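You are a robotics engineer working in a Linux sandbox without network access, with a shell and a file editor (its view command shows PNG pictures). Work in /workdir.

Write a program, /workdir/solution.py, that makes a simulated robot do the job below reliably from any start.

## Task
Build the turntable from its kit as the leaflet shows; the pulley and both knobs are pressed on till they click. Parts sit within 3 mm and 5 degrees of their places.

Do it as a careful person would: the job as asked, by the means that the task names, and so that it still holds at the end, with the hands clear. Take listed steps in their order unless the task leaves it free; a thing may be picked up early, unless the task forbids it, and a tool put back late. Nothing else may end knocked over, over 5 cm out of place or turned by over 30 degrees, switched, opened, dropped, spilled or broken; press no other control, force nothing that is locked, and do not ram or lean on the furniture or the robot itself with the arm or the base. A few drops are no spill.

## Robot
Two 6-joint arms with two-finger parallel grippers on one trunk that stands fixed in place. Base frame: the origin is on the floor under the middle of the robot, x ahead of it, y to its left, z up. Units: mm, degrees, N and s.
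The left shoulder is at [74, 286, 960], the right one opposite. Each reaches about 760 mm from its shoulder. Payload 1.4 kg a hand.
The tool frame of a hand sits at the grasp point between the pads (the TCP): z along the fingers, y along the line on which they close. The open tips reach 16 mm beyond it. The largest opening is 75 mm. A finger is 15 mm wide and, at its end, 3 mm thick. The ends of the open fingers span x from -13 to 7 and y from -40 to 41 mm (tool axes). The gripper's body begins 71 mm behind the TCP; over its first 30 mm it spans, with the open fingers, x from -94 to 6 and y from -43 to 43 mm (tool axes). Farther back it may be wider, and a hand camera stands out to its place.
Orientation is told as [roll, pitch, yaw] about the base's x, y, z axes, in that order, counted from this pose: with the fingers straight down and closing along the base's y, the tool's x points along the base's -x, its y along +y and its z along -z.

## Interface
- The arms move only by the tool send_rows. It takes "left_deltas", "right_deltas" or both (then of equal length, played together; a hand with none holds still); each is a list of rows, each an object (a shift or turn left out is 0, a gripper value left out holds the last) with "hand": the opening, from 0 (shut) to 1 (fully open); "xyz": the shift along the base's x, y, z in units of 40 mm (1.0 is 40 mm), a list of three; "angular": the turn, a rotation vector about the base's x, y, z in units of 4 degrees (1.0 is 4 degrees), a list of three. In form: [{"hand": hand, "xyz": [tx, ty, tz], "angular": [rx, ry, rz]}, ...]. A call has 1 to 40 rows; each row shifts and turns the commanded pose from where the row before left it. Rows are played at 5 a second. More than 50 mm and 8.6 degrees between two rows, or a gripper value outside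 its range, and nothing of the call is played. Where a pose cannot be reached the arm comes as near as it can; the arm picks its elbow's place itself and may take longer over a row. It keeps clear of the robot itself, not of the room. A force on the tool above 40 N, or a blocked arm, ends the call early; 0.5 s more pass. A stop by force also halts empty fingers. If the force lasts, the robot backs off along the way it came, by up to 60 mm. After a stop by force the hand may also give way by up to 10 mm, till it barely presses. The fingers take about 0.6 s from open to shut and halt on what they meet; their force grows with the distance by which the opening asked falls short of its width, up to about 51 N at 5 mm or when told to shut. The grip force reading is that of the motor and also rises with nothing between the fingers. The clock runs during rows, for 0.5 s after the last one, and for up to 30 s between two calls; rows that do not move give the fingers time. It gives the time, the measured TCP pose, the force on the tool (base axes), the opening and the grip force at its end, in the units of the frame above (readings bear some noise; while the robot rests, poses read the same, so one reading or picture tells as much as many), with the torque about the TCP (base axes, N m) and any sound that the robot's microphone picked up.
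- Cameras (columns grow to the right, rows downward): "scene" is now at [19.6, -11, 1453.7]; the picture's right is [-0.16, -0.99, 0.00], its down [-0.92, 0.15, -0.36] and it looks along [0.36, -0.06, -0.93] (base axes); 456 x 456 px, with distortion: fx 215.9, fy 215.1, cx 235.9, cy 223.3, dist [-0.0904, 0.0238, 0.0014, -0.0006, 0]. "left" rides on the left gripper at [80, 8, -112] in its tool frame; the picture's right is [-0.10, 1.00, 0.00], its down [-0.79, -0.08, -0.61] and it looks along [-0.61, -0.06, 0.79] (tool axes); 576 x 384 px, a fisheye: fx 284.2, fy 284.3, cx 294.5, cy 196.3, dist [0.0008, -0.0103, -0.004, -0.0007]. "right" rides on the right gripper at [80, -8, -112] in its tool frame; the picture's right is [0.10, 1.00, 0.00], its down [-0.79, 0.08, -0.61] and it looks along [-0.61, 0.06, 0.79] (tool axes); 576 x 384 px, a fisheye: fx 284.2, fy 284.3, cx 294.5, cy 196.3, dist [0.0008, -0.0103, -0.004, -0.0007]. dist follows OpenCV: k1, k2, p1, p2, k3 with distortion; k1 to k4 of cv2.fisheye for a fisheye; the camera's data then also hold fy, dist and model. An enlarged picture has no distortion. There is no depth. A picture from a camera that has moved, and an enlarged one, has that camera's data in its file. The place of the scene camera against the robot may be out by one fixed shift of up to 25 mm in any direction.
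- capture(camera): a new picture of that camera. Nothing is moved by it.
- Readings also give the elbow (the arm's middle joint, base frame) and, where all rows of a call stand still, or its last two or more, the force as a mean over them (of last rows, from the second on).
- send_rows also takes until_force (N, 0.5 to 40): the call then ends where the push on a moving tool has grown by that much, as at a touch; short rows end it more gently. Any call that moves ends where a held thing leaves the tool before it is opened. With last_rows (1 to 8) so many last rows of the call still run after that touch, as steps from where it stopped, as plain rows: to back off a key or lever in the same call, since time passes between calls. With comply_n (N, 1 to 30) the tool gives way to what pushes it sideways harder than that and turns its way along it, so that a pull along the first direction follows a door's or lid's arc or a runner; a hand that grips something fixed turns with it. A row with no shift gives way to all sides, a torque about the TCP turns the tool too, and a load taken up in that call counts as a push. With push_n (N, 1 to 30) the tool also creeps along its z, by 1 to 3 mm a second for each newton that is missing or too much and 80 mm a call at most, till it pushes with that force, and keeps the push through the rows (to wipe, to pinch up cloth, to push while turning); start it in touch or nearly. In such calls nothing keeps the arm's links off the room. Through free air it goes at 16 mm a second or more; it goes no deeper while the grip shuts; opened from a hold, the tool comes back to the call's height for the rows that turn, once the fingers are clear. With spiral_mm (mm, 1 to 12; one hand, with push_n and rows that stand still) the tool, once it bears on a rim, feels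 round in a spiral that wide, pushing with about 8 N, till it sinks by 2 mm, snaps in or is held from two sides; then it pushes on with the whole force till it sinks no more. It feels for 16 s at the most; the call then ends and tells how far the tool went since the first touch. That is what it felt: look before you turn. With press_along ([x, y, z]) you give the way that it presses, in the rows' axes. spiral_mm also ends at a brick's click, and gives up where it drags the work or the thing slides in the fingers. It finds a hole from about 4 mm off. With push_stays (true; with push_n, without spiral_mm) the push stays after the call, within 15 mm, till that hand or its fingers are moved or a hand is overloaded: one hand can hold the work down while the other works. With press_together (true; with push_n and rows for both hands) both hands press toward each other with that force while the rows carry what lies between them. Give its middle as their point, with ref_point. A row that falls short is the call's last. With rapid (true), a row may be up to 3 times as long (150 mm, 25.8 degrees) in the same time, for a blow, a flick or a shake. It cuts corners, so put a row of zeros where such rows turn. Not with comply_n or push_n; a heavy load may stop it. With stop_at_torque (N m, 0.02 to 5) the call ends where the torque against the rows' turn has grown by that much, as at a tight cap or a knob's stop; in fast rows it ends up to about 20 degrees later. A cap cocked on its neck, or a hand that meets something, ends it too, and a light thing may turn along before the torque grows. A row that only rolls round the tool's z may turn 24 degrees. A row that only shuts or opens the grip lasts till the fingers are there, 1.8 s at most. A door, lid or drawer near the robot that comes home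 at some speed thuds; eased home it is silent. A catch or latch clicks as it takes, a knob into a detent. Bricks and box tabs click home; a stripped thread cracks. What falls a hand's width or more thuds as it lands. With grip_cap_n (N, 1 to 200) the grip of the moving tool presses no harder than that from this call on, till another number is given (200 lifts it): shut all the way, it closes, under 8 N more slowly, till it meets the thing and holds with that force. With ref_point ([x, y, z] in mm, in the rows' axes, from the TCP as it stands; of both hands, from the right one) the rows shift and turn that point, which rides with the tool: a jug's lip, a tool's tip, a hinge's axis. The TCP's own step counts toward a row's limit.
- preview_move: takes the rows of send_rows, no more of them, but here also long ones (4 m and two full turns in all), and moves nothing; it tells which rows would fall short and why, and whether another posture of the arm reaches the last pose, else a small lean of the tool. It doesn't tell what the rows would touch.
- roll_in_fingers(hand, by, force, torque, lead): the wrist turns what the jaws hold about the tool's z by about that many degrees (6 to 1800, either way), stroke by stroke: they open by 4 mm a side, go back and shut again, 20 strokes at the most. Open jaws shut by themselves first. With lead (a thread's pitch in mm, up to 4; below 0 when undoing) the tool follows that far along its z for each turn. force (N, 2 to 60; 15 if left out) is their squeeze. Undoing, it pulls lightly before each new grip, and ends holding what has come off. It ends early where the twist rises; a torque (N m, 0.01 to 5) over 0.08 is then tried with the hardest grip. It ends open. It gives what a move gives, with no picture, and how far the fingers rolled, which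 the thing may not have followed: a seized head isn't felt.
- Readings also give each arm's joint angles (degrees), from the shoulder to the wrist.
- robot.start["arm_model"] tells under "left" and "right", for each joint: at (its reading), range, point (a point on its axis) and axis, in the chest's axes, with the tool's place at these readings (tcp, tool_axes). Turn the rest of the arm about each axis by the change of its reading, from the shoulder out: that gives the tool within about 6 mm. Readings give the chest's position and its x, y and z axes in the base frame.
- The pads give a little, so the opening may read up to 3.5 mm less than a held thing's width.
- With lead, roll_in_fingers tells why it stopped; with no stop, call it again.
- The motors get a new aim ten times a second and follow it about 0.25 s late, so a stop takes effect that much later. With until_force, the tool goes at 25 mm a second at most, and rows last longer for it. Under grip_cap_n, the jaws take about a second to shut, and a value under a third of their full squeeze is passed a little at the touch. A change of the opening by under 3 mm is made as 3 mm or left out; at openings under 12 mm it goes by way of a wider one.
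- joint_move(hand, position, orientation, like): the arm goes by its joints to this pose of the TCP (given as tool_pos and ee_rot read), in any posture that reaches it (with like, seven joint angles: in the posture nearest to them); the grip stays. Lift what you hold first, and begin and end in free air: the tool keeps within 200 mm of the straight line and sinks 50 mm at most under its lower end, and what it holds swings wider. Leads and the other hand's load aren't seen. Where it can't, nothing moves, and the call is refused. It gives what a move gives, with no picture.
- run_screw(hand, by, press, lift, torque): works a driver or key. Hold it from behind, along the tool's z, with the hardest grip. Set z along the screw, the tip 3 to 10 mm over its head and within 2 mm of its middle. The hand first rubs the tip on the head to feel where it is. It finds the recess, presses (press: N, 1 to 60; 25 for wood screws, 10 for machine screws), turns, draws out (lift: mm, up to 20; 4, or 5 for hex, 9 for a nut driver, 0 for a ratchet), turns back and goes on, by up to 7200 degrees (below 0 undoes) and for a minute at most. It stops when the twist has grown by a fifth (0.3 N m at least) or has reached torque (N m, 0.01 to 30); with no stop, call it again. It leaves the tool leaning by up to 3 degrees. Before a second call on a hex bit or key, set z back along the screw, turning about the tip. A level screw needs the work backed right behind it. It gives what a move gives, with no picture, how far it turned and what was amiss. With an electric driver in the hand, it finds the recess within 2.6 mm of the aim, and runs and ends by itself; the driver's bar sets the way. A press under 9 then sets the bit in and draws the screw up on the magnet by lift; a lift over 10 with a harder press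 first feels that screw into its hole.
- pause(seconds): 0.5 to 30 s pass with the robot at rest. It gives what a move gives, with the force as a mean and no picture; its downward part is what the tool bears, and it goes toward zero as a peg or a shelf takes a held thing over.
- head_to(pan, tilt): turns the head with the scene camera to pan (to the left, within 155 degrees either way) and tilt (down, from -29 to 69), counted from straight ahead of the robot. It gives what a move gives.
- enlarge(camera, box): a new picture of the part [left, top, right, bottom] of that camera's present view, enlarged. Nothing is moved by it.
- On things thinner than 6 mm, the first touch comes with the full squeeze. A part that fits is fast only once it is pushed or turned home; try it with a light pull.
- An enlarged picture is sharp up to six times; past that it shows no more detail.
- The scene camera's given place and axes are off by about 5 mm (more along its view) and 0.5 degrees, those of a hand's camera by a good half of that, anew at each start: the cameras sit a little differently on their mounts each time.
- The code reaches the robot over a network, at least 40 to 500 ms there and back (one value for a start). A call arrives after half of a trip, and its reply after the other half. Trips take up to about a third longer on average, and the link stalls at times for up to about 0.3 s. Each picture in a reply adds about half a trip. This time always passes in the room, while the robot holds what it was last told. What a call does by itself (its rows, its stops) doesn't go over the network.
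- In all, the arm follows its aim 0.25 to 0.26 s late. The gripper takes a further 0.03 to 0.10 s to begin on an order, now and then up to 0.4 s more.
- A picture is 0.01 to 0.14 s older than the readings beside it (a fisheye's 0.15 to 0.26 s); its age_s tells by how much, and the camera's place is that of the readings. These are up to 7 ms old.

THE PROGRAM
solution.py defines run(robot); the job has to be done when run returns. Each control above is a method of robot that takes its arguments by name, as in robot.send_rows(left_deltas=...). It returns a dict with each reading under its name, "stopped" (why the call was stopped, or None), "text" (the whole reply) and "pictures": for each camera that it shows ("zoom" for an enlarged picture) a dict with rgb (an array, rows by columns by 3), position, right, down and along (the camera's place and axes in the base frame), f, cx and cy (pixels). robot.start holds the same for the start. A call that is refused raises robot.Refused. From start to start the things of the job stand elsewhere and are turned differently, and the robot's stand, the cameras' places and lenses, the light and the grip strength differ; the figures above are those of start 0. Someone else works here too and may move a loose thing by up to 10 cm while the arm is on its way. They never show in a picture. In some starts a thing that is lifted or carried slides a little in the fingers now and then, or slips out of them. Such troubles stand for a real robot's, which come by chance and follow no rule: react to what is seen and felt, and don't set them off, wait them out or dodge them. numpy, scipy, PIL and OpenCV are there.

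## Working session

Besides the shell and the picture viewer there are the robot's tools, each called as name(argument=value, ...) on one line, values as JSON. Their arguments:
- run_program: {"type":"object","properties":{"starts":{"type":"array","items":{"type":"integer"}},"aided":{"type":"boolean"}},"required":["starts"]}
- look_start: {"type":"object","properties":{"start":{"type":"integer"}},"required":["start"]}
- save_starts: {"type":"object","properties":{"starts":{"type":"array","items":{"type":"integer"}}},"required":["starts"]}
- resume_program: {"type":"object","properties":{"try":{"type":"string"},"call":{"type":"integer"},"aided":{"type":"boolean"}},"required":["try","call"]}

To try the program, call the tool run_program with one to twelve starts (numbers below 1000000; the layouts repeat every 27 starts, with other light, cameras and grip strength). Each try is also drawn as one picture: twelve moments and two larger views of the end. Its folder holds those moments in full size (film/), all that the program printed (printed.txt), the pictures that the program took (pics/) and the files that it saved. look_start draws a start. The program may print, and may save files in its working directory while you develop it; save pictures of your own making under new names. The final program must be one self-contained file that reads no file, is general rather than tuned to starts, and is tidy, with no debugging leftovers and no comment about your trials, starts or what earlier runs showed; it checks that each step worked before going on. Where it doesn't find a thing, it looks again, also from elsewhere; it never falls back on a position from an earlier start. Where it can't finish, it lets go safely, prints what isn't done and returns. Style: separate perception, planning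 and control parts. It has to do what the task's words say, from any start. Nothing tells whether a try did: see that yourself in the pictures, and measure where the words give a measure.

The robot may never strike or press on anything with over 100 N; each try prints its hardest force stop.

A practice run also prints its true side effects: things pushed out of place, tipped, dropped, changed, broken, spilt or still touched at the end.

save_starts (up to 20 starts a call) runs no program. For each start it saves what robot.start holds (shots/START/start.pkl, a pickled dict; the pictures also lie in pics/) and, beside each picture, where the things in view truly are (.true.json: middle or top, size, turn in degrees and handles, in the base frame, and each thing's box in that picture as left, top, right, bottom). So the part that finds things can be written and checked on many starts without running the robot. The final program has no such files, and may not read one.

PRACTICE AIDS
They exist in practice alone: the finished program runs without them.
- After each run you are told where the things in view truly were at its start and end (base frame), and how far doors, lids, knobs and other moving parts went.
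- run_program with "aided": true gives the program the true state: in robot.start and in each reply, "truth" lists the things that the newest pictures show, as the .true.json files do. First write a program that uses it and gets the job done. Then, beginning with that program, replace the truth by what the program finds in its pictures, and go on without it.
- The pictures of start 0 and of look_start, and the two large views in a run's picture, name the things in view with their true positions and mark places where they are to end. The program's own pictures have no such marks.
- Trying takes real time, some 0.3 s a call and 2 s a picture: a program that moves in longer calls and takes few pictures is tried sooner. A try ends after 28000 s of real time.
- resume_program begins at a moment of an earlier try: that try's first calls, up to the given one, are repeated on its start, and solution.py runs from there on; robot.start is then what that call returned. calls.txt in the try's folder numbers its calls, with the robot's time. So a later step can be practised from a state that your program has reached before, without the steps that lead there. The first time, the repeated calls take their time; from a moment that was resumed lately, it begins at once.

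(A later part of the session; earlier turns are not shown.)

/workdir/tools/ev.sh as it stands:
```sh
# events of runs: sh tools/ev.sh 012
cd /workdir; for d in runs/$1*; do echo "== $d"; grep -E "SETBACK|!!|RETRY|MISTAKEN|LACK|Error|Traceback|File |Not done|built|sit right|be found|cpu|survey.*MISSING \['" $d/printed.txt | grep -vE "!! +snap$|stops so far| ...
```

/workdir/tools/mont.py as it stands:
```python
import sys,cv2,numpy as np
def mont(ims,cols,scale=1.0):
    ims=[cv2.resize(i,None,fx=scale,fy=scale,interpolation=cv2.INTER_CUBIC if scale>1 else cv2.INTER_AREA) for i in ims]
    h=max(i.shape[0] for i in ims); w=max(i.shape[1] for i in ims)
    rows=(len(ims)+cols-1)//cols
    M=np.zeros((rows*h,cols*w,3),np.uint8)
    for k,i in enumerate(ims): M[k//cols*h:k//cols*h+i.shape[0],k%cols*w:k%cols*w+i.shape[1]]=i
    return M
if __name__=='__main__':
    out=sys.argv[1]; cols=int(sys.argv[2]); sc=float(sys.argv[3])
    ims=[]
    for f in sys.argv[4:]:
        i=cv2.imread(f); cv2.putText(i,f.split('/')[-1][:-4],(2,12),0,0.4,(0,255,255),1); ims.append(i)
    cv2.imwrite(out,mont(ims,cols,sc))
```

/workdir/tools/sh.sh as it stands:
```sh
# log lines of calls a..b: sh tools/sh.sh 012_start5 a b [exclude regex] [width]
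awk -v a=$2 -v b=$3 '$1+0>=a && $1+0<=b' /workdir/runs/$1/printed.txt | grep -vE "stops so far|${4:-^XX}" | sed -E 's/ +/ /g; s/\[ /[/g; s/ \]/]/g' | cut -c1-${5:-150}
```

run_program(starts=[44,45,48,49,51,79,53,58])

```text
start 44: the program ran to its end; ended at 1369 s after 832 calls; force stops 0; side effects: none; picture: runs/019_start44/film.png
truly, at the start (base frame, mm): turntable plinth middle [495.0, 82.0, 797.0], turned 84.0 degrees; brass bearing middle [497.0, -231.0, 774.0], turned -132.0 degrees; steel spindle middle [581.0, -265.0, 793.0], turned 88.0 degrees; spoked platter middle [443.0, 408.0, 766.0], turned 172.0 degrees; cork mat middle [704.0, 400.0, 766.0], turned -176.0 degrees; record weight middle [367.0, -359.0, 772.0], turned -54.0 degrees; blue motor middle [673.0, -85.0, 782.0], turned -56.0 degrees; idler wheel middle [648.0, -394.0, 763.0], turned 81.0 degrees; arm pillar middle [395.0, -266.0, 796.0], turned 54.0 degrees; arm rest middle [550.0, -220.0, 793.0], turned -90.0 degrees; tone arm middle [636.0, -253.0, 771.0], turned 0.0 degrees; counterweight ring middle [358.0, -133.0, 766.0], turned 50.0 degrees; brass pulley middle [454.0, -162.0, 767.0], turned 103.0 degrees; cream knob middle [444.0, -354.0, 767.0], turned 37.0 degrees; cream knob middle [501.0, -285.0, 767.0], turned -30.0 degrees; turntable kit board middle [535.0, 50.0, 766.0], turned -90.0 degrees
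truly, at the end (base frame, mm): turntable plinth middle [495.0, 82.0, 797.0], turned 84.0 degrees; spoked platter middle [504.0, 46.0, 822.0], turned -97.0 degrees; cork mat middle [504.0, 47.0, 836.0], turned 136.0 degrees; record weight middle [505.0, 46.0, 857.0], turned -19.0 degrees; blue motor middle [400.0, -19.0, 804.0], turned -62.0 degrees; idler wheel middle [425.0, -18.0, 822.0], turned 138.0 degrees; arm pillar middle [445.0, 196.0, 818.0], turned 67.0 degrees; arm rest middle [526.0, 187.0, 815.0], turned -95.0 degrees; tone arm middle [508.0, 196.0, 845.0], turned 84.0 degrees; counterweight ring middle [414.0, 200.0, 846.0], turned 124.0 degrees; brass pulley middle [400.0, -19.0, 823.0], turned 48.0 degrees; cream knob middle [574.0, -54.0, 809.0], turned 51.0 degrees; cream knob middle [594.0, 145.0, 809.0], turned 24.0 degrees

start 45: the program ran to its end; ended at 821 s after 669 calls; force stops 0; side effects: none; picture: runs/019_start45/film.png
truly, at the start (base frame, mm): turntable plinth middle [465.0, -100.0, 797.0], turned -90.0 degrees; brass bearing middle [401.0, -444.0, 774.0], turned 60.0 degrees; steel spindle middle [373.0, -545.0, 784.0], turned 102.0 degrees; spoked platter middle [395.0, 200.0, 766.0], turned -90.0 degrees; cork mat middle [637.0, 192.0, 766.0], turned -43.0 degrees; record weight middle [308.0, -521.0, 772.0], turned 43.0 degrees; blue motor middle [384.0, -287.0, 782.0], turned 92.0 degrees; idler wheel middle [301.0, -276.0, 764.0], turned -25.0 degrees; arm pillar middle [719.0, -426.0, 764.0], turned -94.0 degrees; arm rest middle [500.0, -370.0, 793.0], turned -90.0 degrees; tone arm middle [586.0, -403.0, 771.0], turned 0.0 degrees; counterweight ring middle [471.0, -433.0, 766.0],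 turned -73.0 degrees; cream knob middle [453.0, -530.0, 767.0], turned -92.0 degrees; cream knob middle [409.0, -366.0, 767.0], turned -147.0 degrees; turntable kit board middle [485.0, -100.0, 766.0], turned -90.0 degrees
truly, at the end (base frame, mm): turntable plinth middle [465.0, -100.0, 797.0], turned -90.0 degrees; steel spindle middle [454.0, -65.0, 823.0], turned 170.0 degrees; spoked platter middle [454.0, -65.0, 822.0], turned -90.0 degrees; cork mat middle [454.0, -65.0, 836.0], turned -83.0 degrees; record weight middle [453.0, -65.0, 857.0], turned 104.0 degrees; blue motor middle [550.0, 10.0, 804.0], turned 102.0 degrees; idler wheel middle [525.0, 7.0, 822.0], turned -65.0 degrees; arm pillar middle [527.0, -208.0, 818.0], turned -57.0 degrees; arm rest middle [445.0, -207.0, 815.0], turned -90.0 degrees; tone arm middle [464.0, -213.0, 845.0], turned -91.0 degrees; counterweight ring middle [558.0, -208.0, 846.0], turned -113.0 degrees; brass pulley middle [550.0, 10.0, 823.0], turned 124.0 degrees; cream knob middle [373.0, 28.0, 809.0], turned -2.0 degrees; cream knob middle [373.0, -172.0, 809.0], turned -177.0 degrees

start 48: the program ran to its end; ended at 1149 s after 669 calls; force stops 0; side effects: none; picture: runs/019_start48/film.png
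truly, at the start (base frame, mm): turntable plinth middle [392.0, 38.0, 797.0], turned -93.0 degrees; brass bearing middle [642.0, -158.0, 774.0], turned 150.0 degrees; steel spindle middle [331.0, -240.0, 770.0], turned -106.0 degrees; spoked platter middle [387.0, 369.0, 766.0], turned 178.0 degrees; cork mat middle [650.0, 302.0, 766.0], turned -120.0 degrees; record weight middle [496.0, -355.0, 772.0], turned 116.0 degrees; blue motor middle [359.0, -336.0, 782.0], turned 176.0 degrees; idler wheel middle [323.0, -445.0, 763.0], turned -30.0 degrees; arm pillar middle [631.0, -68.0, 796.0], turned -64.0 degrees; arm rest middle [500.0, -270.0, 793.0], turned -90.0 degrees; tone arm middle [586.0, -303.0, 771.0], turned 0.0 degrees; counterweight ring middle [561.0, -448.0, 762.0], turned 124.0 degrees; cream knob middle [511.0, -145.0, 767.0], turned 100.0 degrees; cream knob middle [302.0, -161.0, 767.0], turned 165.0 degrees; turntable kit board middle [485.0, 0.0, 766.0], turned -90.0 degrees
truly, at the end (base frame, mm): turntable plinth middle [392.0, 38.0, 797.0], turned -93.0 degrees; steel spindle middle [382.0, 74.0, 823.0], turned -12.0 degrees; spoked platter middle [383.0, 73.0, 822.0], turned 177.0 degrees; cork mat middle [382.0, 73.0, 836.0], turned -162.0 degrees; record weight middle [382.0, 73.0, 857.0], turned -176.0 degrees; blue motor middle [482.0, 144.0, 804.0], turned 153.0 degrees; idler wheel middle [457.0, 143.0, 822.0], turned 63.0 degrees; arm pillar middle [449.0, -72.0, 818.0], turned -56.0 degrees; arm rest middle [367.0, -68.0, 815.0], turned -93.0 degrees; tone arm middle [385.0, -76.0, 845.0], turned -92.0 degrees; counterweight ring middle [479.0, -73.0, 846.0], turned -174.0 degrees; brass pulley middle [482.0, 144.0, 823.0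], turned 29.0 degrees; cream knob middle [297.0, -29.0, 809.0], turned 158.0 degrees; cream knob middle [306.0, 170.0, 809.0], turned -57.0 degrees

start 49: the program ran to its end; ended at 1041 s after 719 calls; force stops 0; side effects: none; picture: runs/019_start49/film.png
truly, at the start (base frame, mm): turntable plinth middle [412.0, -4.0, 797.0], turned -90.0 degrees; brass bearing middle [582.0, -273.0, 774.0], turned -88.0 degrees; steel spindle middle [277.0, -166.0, 770.0], turned -100.0 degrees; spoked platter middle [341.0, 296.0, 766.0], turned -90.0 degrees; cork mat middle [552.0, 317.0, 766.0], turned 148.0 degrees; record weight middle [281.0, -369.0, 772.0], turned 82.0 degrees; blue motor middle [385.0, -403.0, 782.0], turned -121.0 degrees; idler wheel middle [612.0, -354.0, 764.0], turned 117.0 degrees; arm pillar middle [561.0, -93.0, 796.0], turned 118.0 degrees; arm rest middle [449.0, -274.0, 793.0], turned -90.0 degrees; tone arm middle [535.0, -306.0, 771.0], turned 0.0 degrees; counterweight ring middle [565.0, -146.0, 766.0], turned 30.0 degrees; brass pulley middle [248.0, -260.0, 767.0], turned -165.0 degrees; cream knob middle [304.0, -428.0, 767.0], turned -43.0 degrees; cream knob middle [369.0, -334.0, 767.0], turned 145.0 degrees; turntable kit board middle [432.0, -4.0, 766.0], turned -90.0 degrees
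truly, at the end (base frame, mm): turntable plinth middle [412.0, -4.0, 797.0], turned -90.0 degrees; steel spindle middle [401.0, 31.0, 823.0], turned -70.0 degrees; spoked platter middle [401.0, 30.0, 822.0], turned 180.0 degrees; cork mat middle [401.0, 31.0, 836.0], turned 158.0 degrees; record weight middle [400.0, 31.0, 857.0], turned 22.0 degrees; blue motor middle [497.0, 106.0, 804.0], turned -142.0 degrees; idler wheel middle [472.0, 104.0, 822.0], turned 146.0 degrees; arm pillar middle [475.0, -111.0, 818.0], turned 119.0 degrees; arm rest middle [393.0, -112.0, 815.0], turned -90.0 degrees; tone arm middle [412.0, -119.0, 845.0], turned -89.0 degrees; counterweight ring middle [506.0, -110.0, 846.0], turned 20.0 degrees; brass pulley middle [497.0, 106.0, 823.0], turned -85.0 degrees; cream knob middle [321.0, -76.0, 809.0], turned 37.0 degrees; cream knob middle [320.0, 124.0, 809.0], turned 105.0 degrees

start 51: the program ran to its end; ended at 1114 s after 735 calls; force stops 0; side effects: none; picture: runs/019_start51/film.png
truly, at the start (base frame, mm): turntable plinth middle [515.0, 50.0, 797.0], turned -90.0 degrees; brass bearing middle [378.0, -375.0, 774.0], turned -137.0 degrees; steel spindle middle [369.0, -187.0, 793.0], turned -120.0 degrees; spoked platter middle [445.0, 350.0, 766.0], turned -90.0 degrees; cork mat middle [700.0, 382.0, 766.0], turned -140.0 degrees; record weight middle [339.0, -94.0, 771.0], turned 15.0 degrees; blue motor middle [486.0, -276.0, 782.0], turned 141.0 degrees; idler wheel middle [380.0, -285.0, 764.0], turned -150.0 degrees; arm pillar middle [371.0, -27.0, 796.0], turned -95.0 degrees; arm rest middle [550.0, -220.0, 793.0], turned -90.0 degrees; tone arm middle [636.0, -253.0, 771.0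], turned 0.0 degrees; counterweight ring middle [430.0, -382.0, 766.0], turned -103.0 degrees; brass pulley middle [589.0, -189.0, 767.0], turned 108.0 degrees; cream knob middle [556.0, -399.0, 763.0], turned -76.0 degrees; cream knob middle [466.0, -141.0, 767.0], turned 49.0 degrees; turntable kit board middle [535.0, 50.0, 766.0], turned -90.0 degrees
truly, at the end (base frame, mm): turntable plinth middle [515.0, 50.0, 797.0], turned -90.0 degrees; spoked platter middle [503.0, 86.0, 822.0], turned 0.0 degrees; cork mat middle [504.0, 86.0, 836.0], turned -170.0 degrees; record weight middle [504.0, 86.0, 857.0], turned 132.0 degrees; blue motor middle [600.0, 160.0, 804.0], turned -129.0 degrees; idler wheel middle [575.0, 157.0, 822.0], turned -90.0 degrees; arm pillar middle [577.0, -58.0, 818.0], turned -74.0 degrees; arm rest middle [495.0, -58.0, 815.0], turned -90.0 degrees; tone arm middle [515.0, -65.0, 845.0], turned -90.0 degrees; counterweight ring middle [609.0, -57.0, 846.0], turned -113.0 degrees; brass pulley middle [600.0, 160.0, 823.0], turned 157.0 degrees; cream knob middle [423.0, 178.0, 809.0], turned 73.0 degrees; cream knob middle [423.0, -22.0, 809.0], turned 59.0 degrees

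start 79: the program ran to its end; ended at 1528 s after 575 calls; force stops 0; side effects: none; picture: runs/019_start79/film.png
truly, at the start (base frame, mm): turntable plinth middle [465.0, 50.0, 797.0], turned -90.0 degrees; brass bearing middle [299.0, 83.0, 774.0], turned 133.0 degrees; steel spindle middle [344.0, -375.0, 793.0], turned -31.0 degrees; spoked platter middle [395.0, 350.0, 766.0], turned -90.0 degrees; cork mat middle [585.0, 374.0, 766.0], turned 96.0 degrees; record weight middle [312.0, -283.0, 772.0], turned 9.0 degrees; blue motor middle [637.0, -143.0, 782.0], turned -76.0 degrees; idler wheel middle [297.0, -106.0, 764.0], turned 108.0 degrees; arm pillar middle [439.0, -226.0, 796.0], turned 166.0 degrees; arm rest middle [500.0, -220.0, 793.0], turned -90.0 degrees; tone arm middle [596.0, -288.0, 771.0], turned -154.0 degrees; counterweight ring middle [285.0, -196.0, 762.0], turned 176.0 degrees; brass pulley middle [275.0, -168.0, 757.0], turned 92.0 degrees; cream knob middle [348.0, -157.0, 767.0], turned -63.0 degrees; cream knob middle [414.0, -147.0, 767.0], turned 118.0 degrees; turntable kit board middle [485.0, 50.0, 766.0], turned -90.0 degrees
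truly, at the end (base frame, mm): turntable plinth middle [465.0, 50.0, 797.0], turned -90.0 degrees; brass bearing middle [453.0, 85.0, 796.0], turned 150.0 degrees; steel spindle middle [453.0, 85.0, 823.0], turned 39.0 degrees; spoked platter middle [395.0, 350.0, 766.0], turned -90.0 degrees; cork mat middle [585.0, 374.0, 766.0], turned 96.0 degrees; record weight middle [312.0, -283.0, 772.0], turned 9.0 degrees; blue motor middle [550.0, 160.0, 804.0], turned -106.0 degrees; idler wheel middle [297.0, -106.0, 764.0], turned 108.0 degrees; arm pillar middle [439.0, -226.0, 796.0], turned 166.0 degrees; arm rest middle [500.0, -220.0, 793.0], turned -90.0 degrees; tone arm middle [596.0, -288.0, 771.0], turned -154.0 degrees; counterweight ring middle [285.0, -196.0, 762.0], turned 176.0 degrees; brass pulley middle [275.0, -168.0, 757.0], turned 92.0 degrees; cream knob middle [348.0, -157.0, 767.0], turned -63.0 degrees; cream knob middle [414.0, -147.0, 767.0], turned 118.0 degrees

start 53: the program ran to its end; ended at 1719 s after 546 calls; force stops 0; side effects: none; picture: runs/019_start53/film.png
truly, at the start (base frame, mm): turntable plinth middle [515.0, 100.0, 797.0], turned -90.0 degrees; brass bearing middle [355.0, -132.0, 774.0], turned 60.0 degrees; steel spindle middle [352.0, 161.0, 793.0], turned -165.0 degrees; spoked platter middle [445.0, 400.0, 766.0], turned -90.0 degrees; cork mat middle [660.0, 415.0, 766.0], turned -163.0 degrees; record weight middle [350.0, -7.0, 772.0], turned -7.0 degrees; blue motor middle [554.0, -268.0, 782.0], turned 160.0 degrees; idler wheel middle [501.0, -351.0, 761.0], turned 90.0 degrees; arm pillar middle [683.0, -124.0, 796.0], turned -171.0 degrees; arm rest middle [550.0, -170.0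, 793.0], turned -90.0 degrees; tone arm middle [636.0, -203.0, 771.0], turned 0.0 degrees; counterweight ring middle [595.0, -349.0, 762.0], turned -16.0 degrees; cream knob middle [696.0, -252.0, 767.0], turned -87.0 degrees; cream knob middle [410.0, -290.0, 767.0], turned 132.0 degrees; turntable kit board middle [535.0, 100.0, 766.0], turned -90.0 degrees
truly, at the end (base frame, mm): turntable plinth middle [515.0, 100.0, 797.0], turned -90.0 degrees; brass bearing middle [503.0, 136.0, 796.0], turned -70.0 degrees; steel spindle middle [503.0, 136.0, 823.0], turned -164.0 degrees; spoked platter middle [445.0, 400.0, 766.0], turned -90.0 degrees; cork mat middle [660.0, 415.0, 766.0], turned -163.0 degrees; record weight middle [350.0, -7.0, 772.0], turned -7.0 degrees; blue motor middle [599.0, 210.0, 804.0], turned -120.0 degrees; idler wheel middle [501.0, -351.0, 761.0], turned 90.0 degrees; arm pillar middle [683.0, -124.0, 796.0], turned -171.0 degrees; arm rest middle [550.0, -170.0, 793.0], turned -90.0 degrees; tone arm middle [636.0, -203.0, 771.0], turned 0.0 degrees; counterweight ring middle [595.0, -349.0, 762.0], turned -16.0 degrees; brass pulley middle [672.0, -1.0, 767.0], turned -95.0 degrees; cream knob middle [696.0, -252.0, 767.0], turned -87.0 degrees; cream knob middle [410.0, -290.0, 767.0], turned 132.0 degrees

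start 58: the program ran to its end; ended at 1502 s after 985 calls; force stops 0; side effects: none; picture: runs/019_start58/film.png
truly, at the start (base frame, mm): turntable plinth middle [520.0, 10.0, 797.0], turned 80.0 degrees; brass bearing middle [356.0, -356.0, 774.0], turned 1.0 degrees; steel spindle middle [290.0, -378.0, 784.0], turned -150.0 degrees; spoked platter middle [439.0, 341.0, 766.0], turned -143.0 degrees; cork mat middle [671.0, 293.0, 766.0], turned 90.0 degrees; record weight middle [354.0, -417.0, 772.0], turned -10.0 degrees; blue motor middle [429.0, -345.0, 782.0], turned -64.0 degrees; idler wheel middle [650.0, -348.0, 764.0], turned 132.0 degrees; arm pillar middle [643.0, -198.0, 796.0], turned -115.0 degrees; arm rest middle [500.0, -270.0, 793.0], turned -90.0 degrees; tone arm middle [586.0, -303.0, 771.0], turned 0.0 degrees; counterweight ring middle [504.0, -317.0, 766.0], turned 22.0 degrees; brass pulley middle [303.0, -129.0, 767.0], turned -14.0 degrees; cream knob middle [387.0, -260.0, 767.0], turned 11.0 degrees; cream knob middle [286.0, -273.0, 763.0], turned 172.0 degrees; turntable kit board middle [485.0, 0.0, 766.0], turned -90.0 degrees
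truly, at the end (base frame, mm): turntable plinth middle [520.0, 10.0, 797.0], turned 80.0 degrees; spoked platter middle [527.0, -27.0, 822.0], turned 170.0 degrees; cork mat middle [527.0, -27.0, 836.0], turned 62.0 degrees; record weight middle [527.0, -28.0, 857.0], turned -80.0 degrees; blue motor middle [418.0, -83.0, 804.0], turned -94.0 degrees; idler wheel middle [443.0, -84.0, 822.0], turned 141.0 degrees; arm pillar middle [478.0, 127.0, 818.0], turned -75.0 degrees; arm rest middle [559.0, 113.0, 815.0], turned 80.0 degrees; tone arm middle [541.0, 123.0, 845.0], turned 81.0 degrees; counterweight ring middle [448.0, 133.0, 846.0], turned 168.0 degrees; brass pulley middle [418.0, -83.0, 823.0], turned 170.0 degrees; cream knob middle [588.0, -132.0, 809.0], turned 21.0 degrees; cream knob middle [623.0, 65.0, 809.0], turned -78.0 degrees
```

```bash
cd /workdir && sh tools/ev.sh 019 150 25
```

```text
== runs/019_start44
368x580 RETRY volume knob
The turntable is built.
832x1369 cpu 241
== runs/019_start45
The turntable is built.
669x822 cpu 200
== runs/019_start48
14x9 survey MISSING ['spindle']
156x307 SETBACK the spindle is no longer where it was
The turntable is built.
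669x1149 cpu 265
== runs/019_start49
122x196 SETBACK the spindle isn't where it was seen
529x795 RETRY rest
The turntable is built.
719x1041 cpu 227
== runs/019_start51
544x824 RETRY rest
The turntable is built.
735x1114 cpu 217
== runs/019_start53
2x 196 341 SETBACK the pulley can't be gripped where it seems to be
221x384 survey MISSING ['pulley']
224x427 SETBACK the pulley can't be gripped where it seems to be
237x443 survey MISSING ['pulley']
274x602 SETBACK the fingers didn't close on the pulley
288x612 survey MISSING ['pulley']
294x685 SETBACK the pulley isn't where it was seen
308x701 survey MISSING ['pulley']
2x 315 756 SETBACK the pulley can't be gripped where it seems to be
340x802 survey MISSING ['pulley']
372x970 SETBACK the fingers didn't close on the pulley
386x980 survey MISSING ['pulley']
402x1106 SETBACK the pulley isn't where it was seen
416x1121 survey MISSING ['pulley']
424x1213 SETBACK the pulley isn't where it was seen
439x1233 survey MISSING ['pulley']
455x1347 SETBACK the pulley can't be gripped where it seems to be
469x1363 survey MISSING ['pulley']
485x1462 SETBACK the pulley can't be gripped where it seems to be
498x1478 survey MISSING ['pulley']
520x1620 SETBACK the pulley is no longer where it was
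535x1634 survey MISSING ['pulley']
545x1706 SETBACK the pulley can't be gripped where it seems to be
Not done: pulley, tone knob, volume knob, idler, platter, mat, rest, pillar, tone arm, weight, ring
546x1719 cpu 923
== runs/019_start58
5x 210 309 RETRY pulley
330x442 SETBACK the pulley doesn't go home
902x1354 SETBACK the right camera has lost the board
The turntable is built.
985x1502 cpu 314
== runs/019_start79
2x 173 316 SETBACK the pulley can't be gripped where it seems to be
200x358 survey MISSING ['pulley']
211x439 SETBACK the pulley is no longer where it was
226x454 survey MISSING ['pulley']
274x663 SETBACK the pulley isn't where it was seen
288x680 survey MISSING ['pulley']
309x749 SETBACK the fingers didn't close on the pulley
323x760 survey MISSING ['pulley']
352x833 SETBACK the fingers didn't close on the pulley
366x843 survey MISSING ['pulley']
415x1010 SETBACK the fingers didn't close on the pulley
429x1021 survey MISSING ['pulley']
435x1069 SETBACK the pulley isn't where it was seen
449x1084 survey MISSING ['pulley']
453x1117 SETBACK the pulley can't be gripped where it seems to be
467x1134 survey MISSING ['pulley']
489x1259 kinds MISTAKEN pulley 0.41 knob 0.53
489x1259 SETBACK the pulley isn't where it was seen
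503x1276 survey MISSING ['pulley']
511x1326 SETBACK the pulley can't be gripped where it seems to be
524x1340 survey MISSING ['pulley']
539x1438 SETBACK the pulley is no longer where it was
2x 560 1502 SETBACK the pulley can't be gripped where it seems to be
Not done: pulley, tone knob, volume knob, idler, platter, mat, rest, pillar, tone arm, weight, ring
575x1525 cpu 776
```

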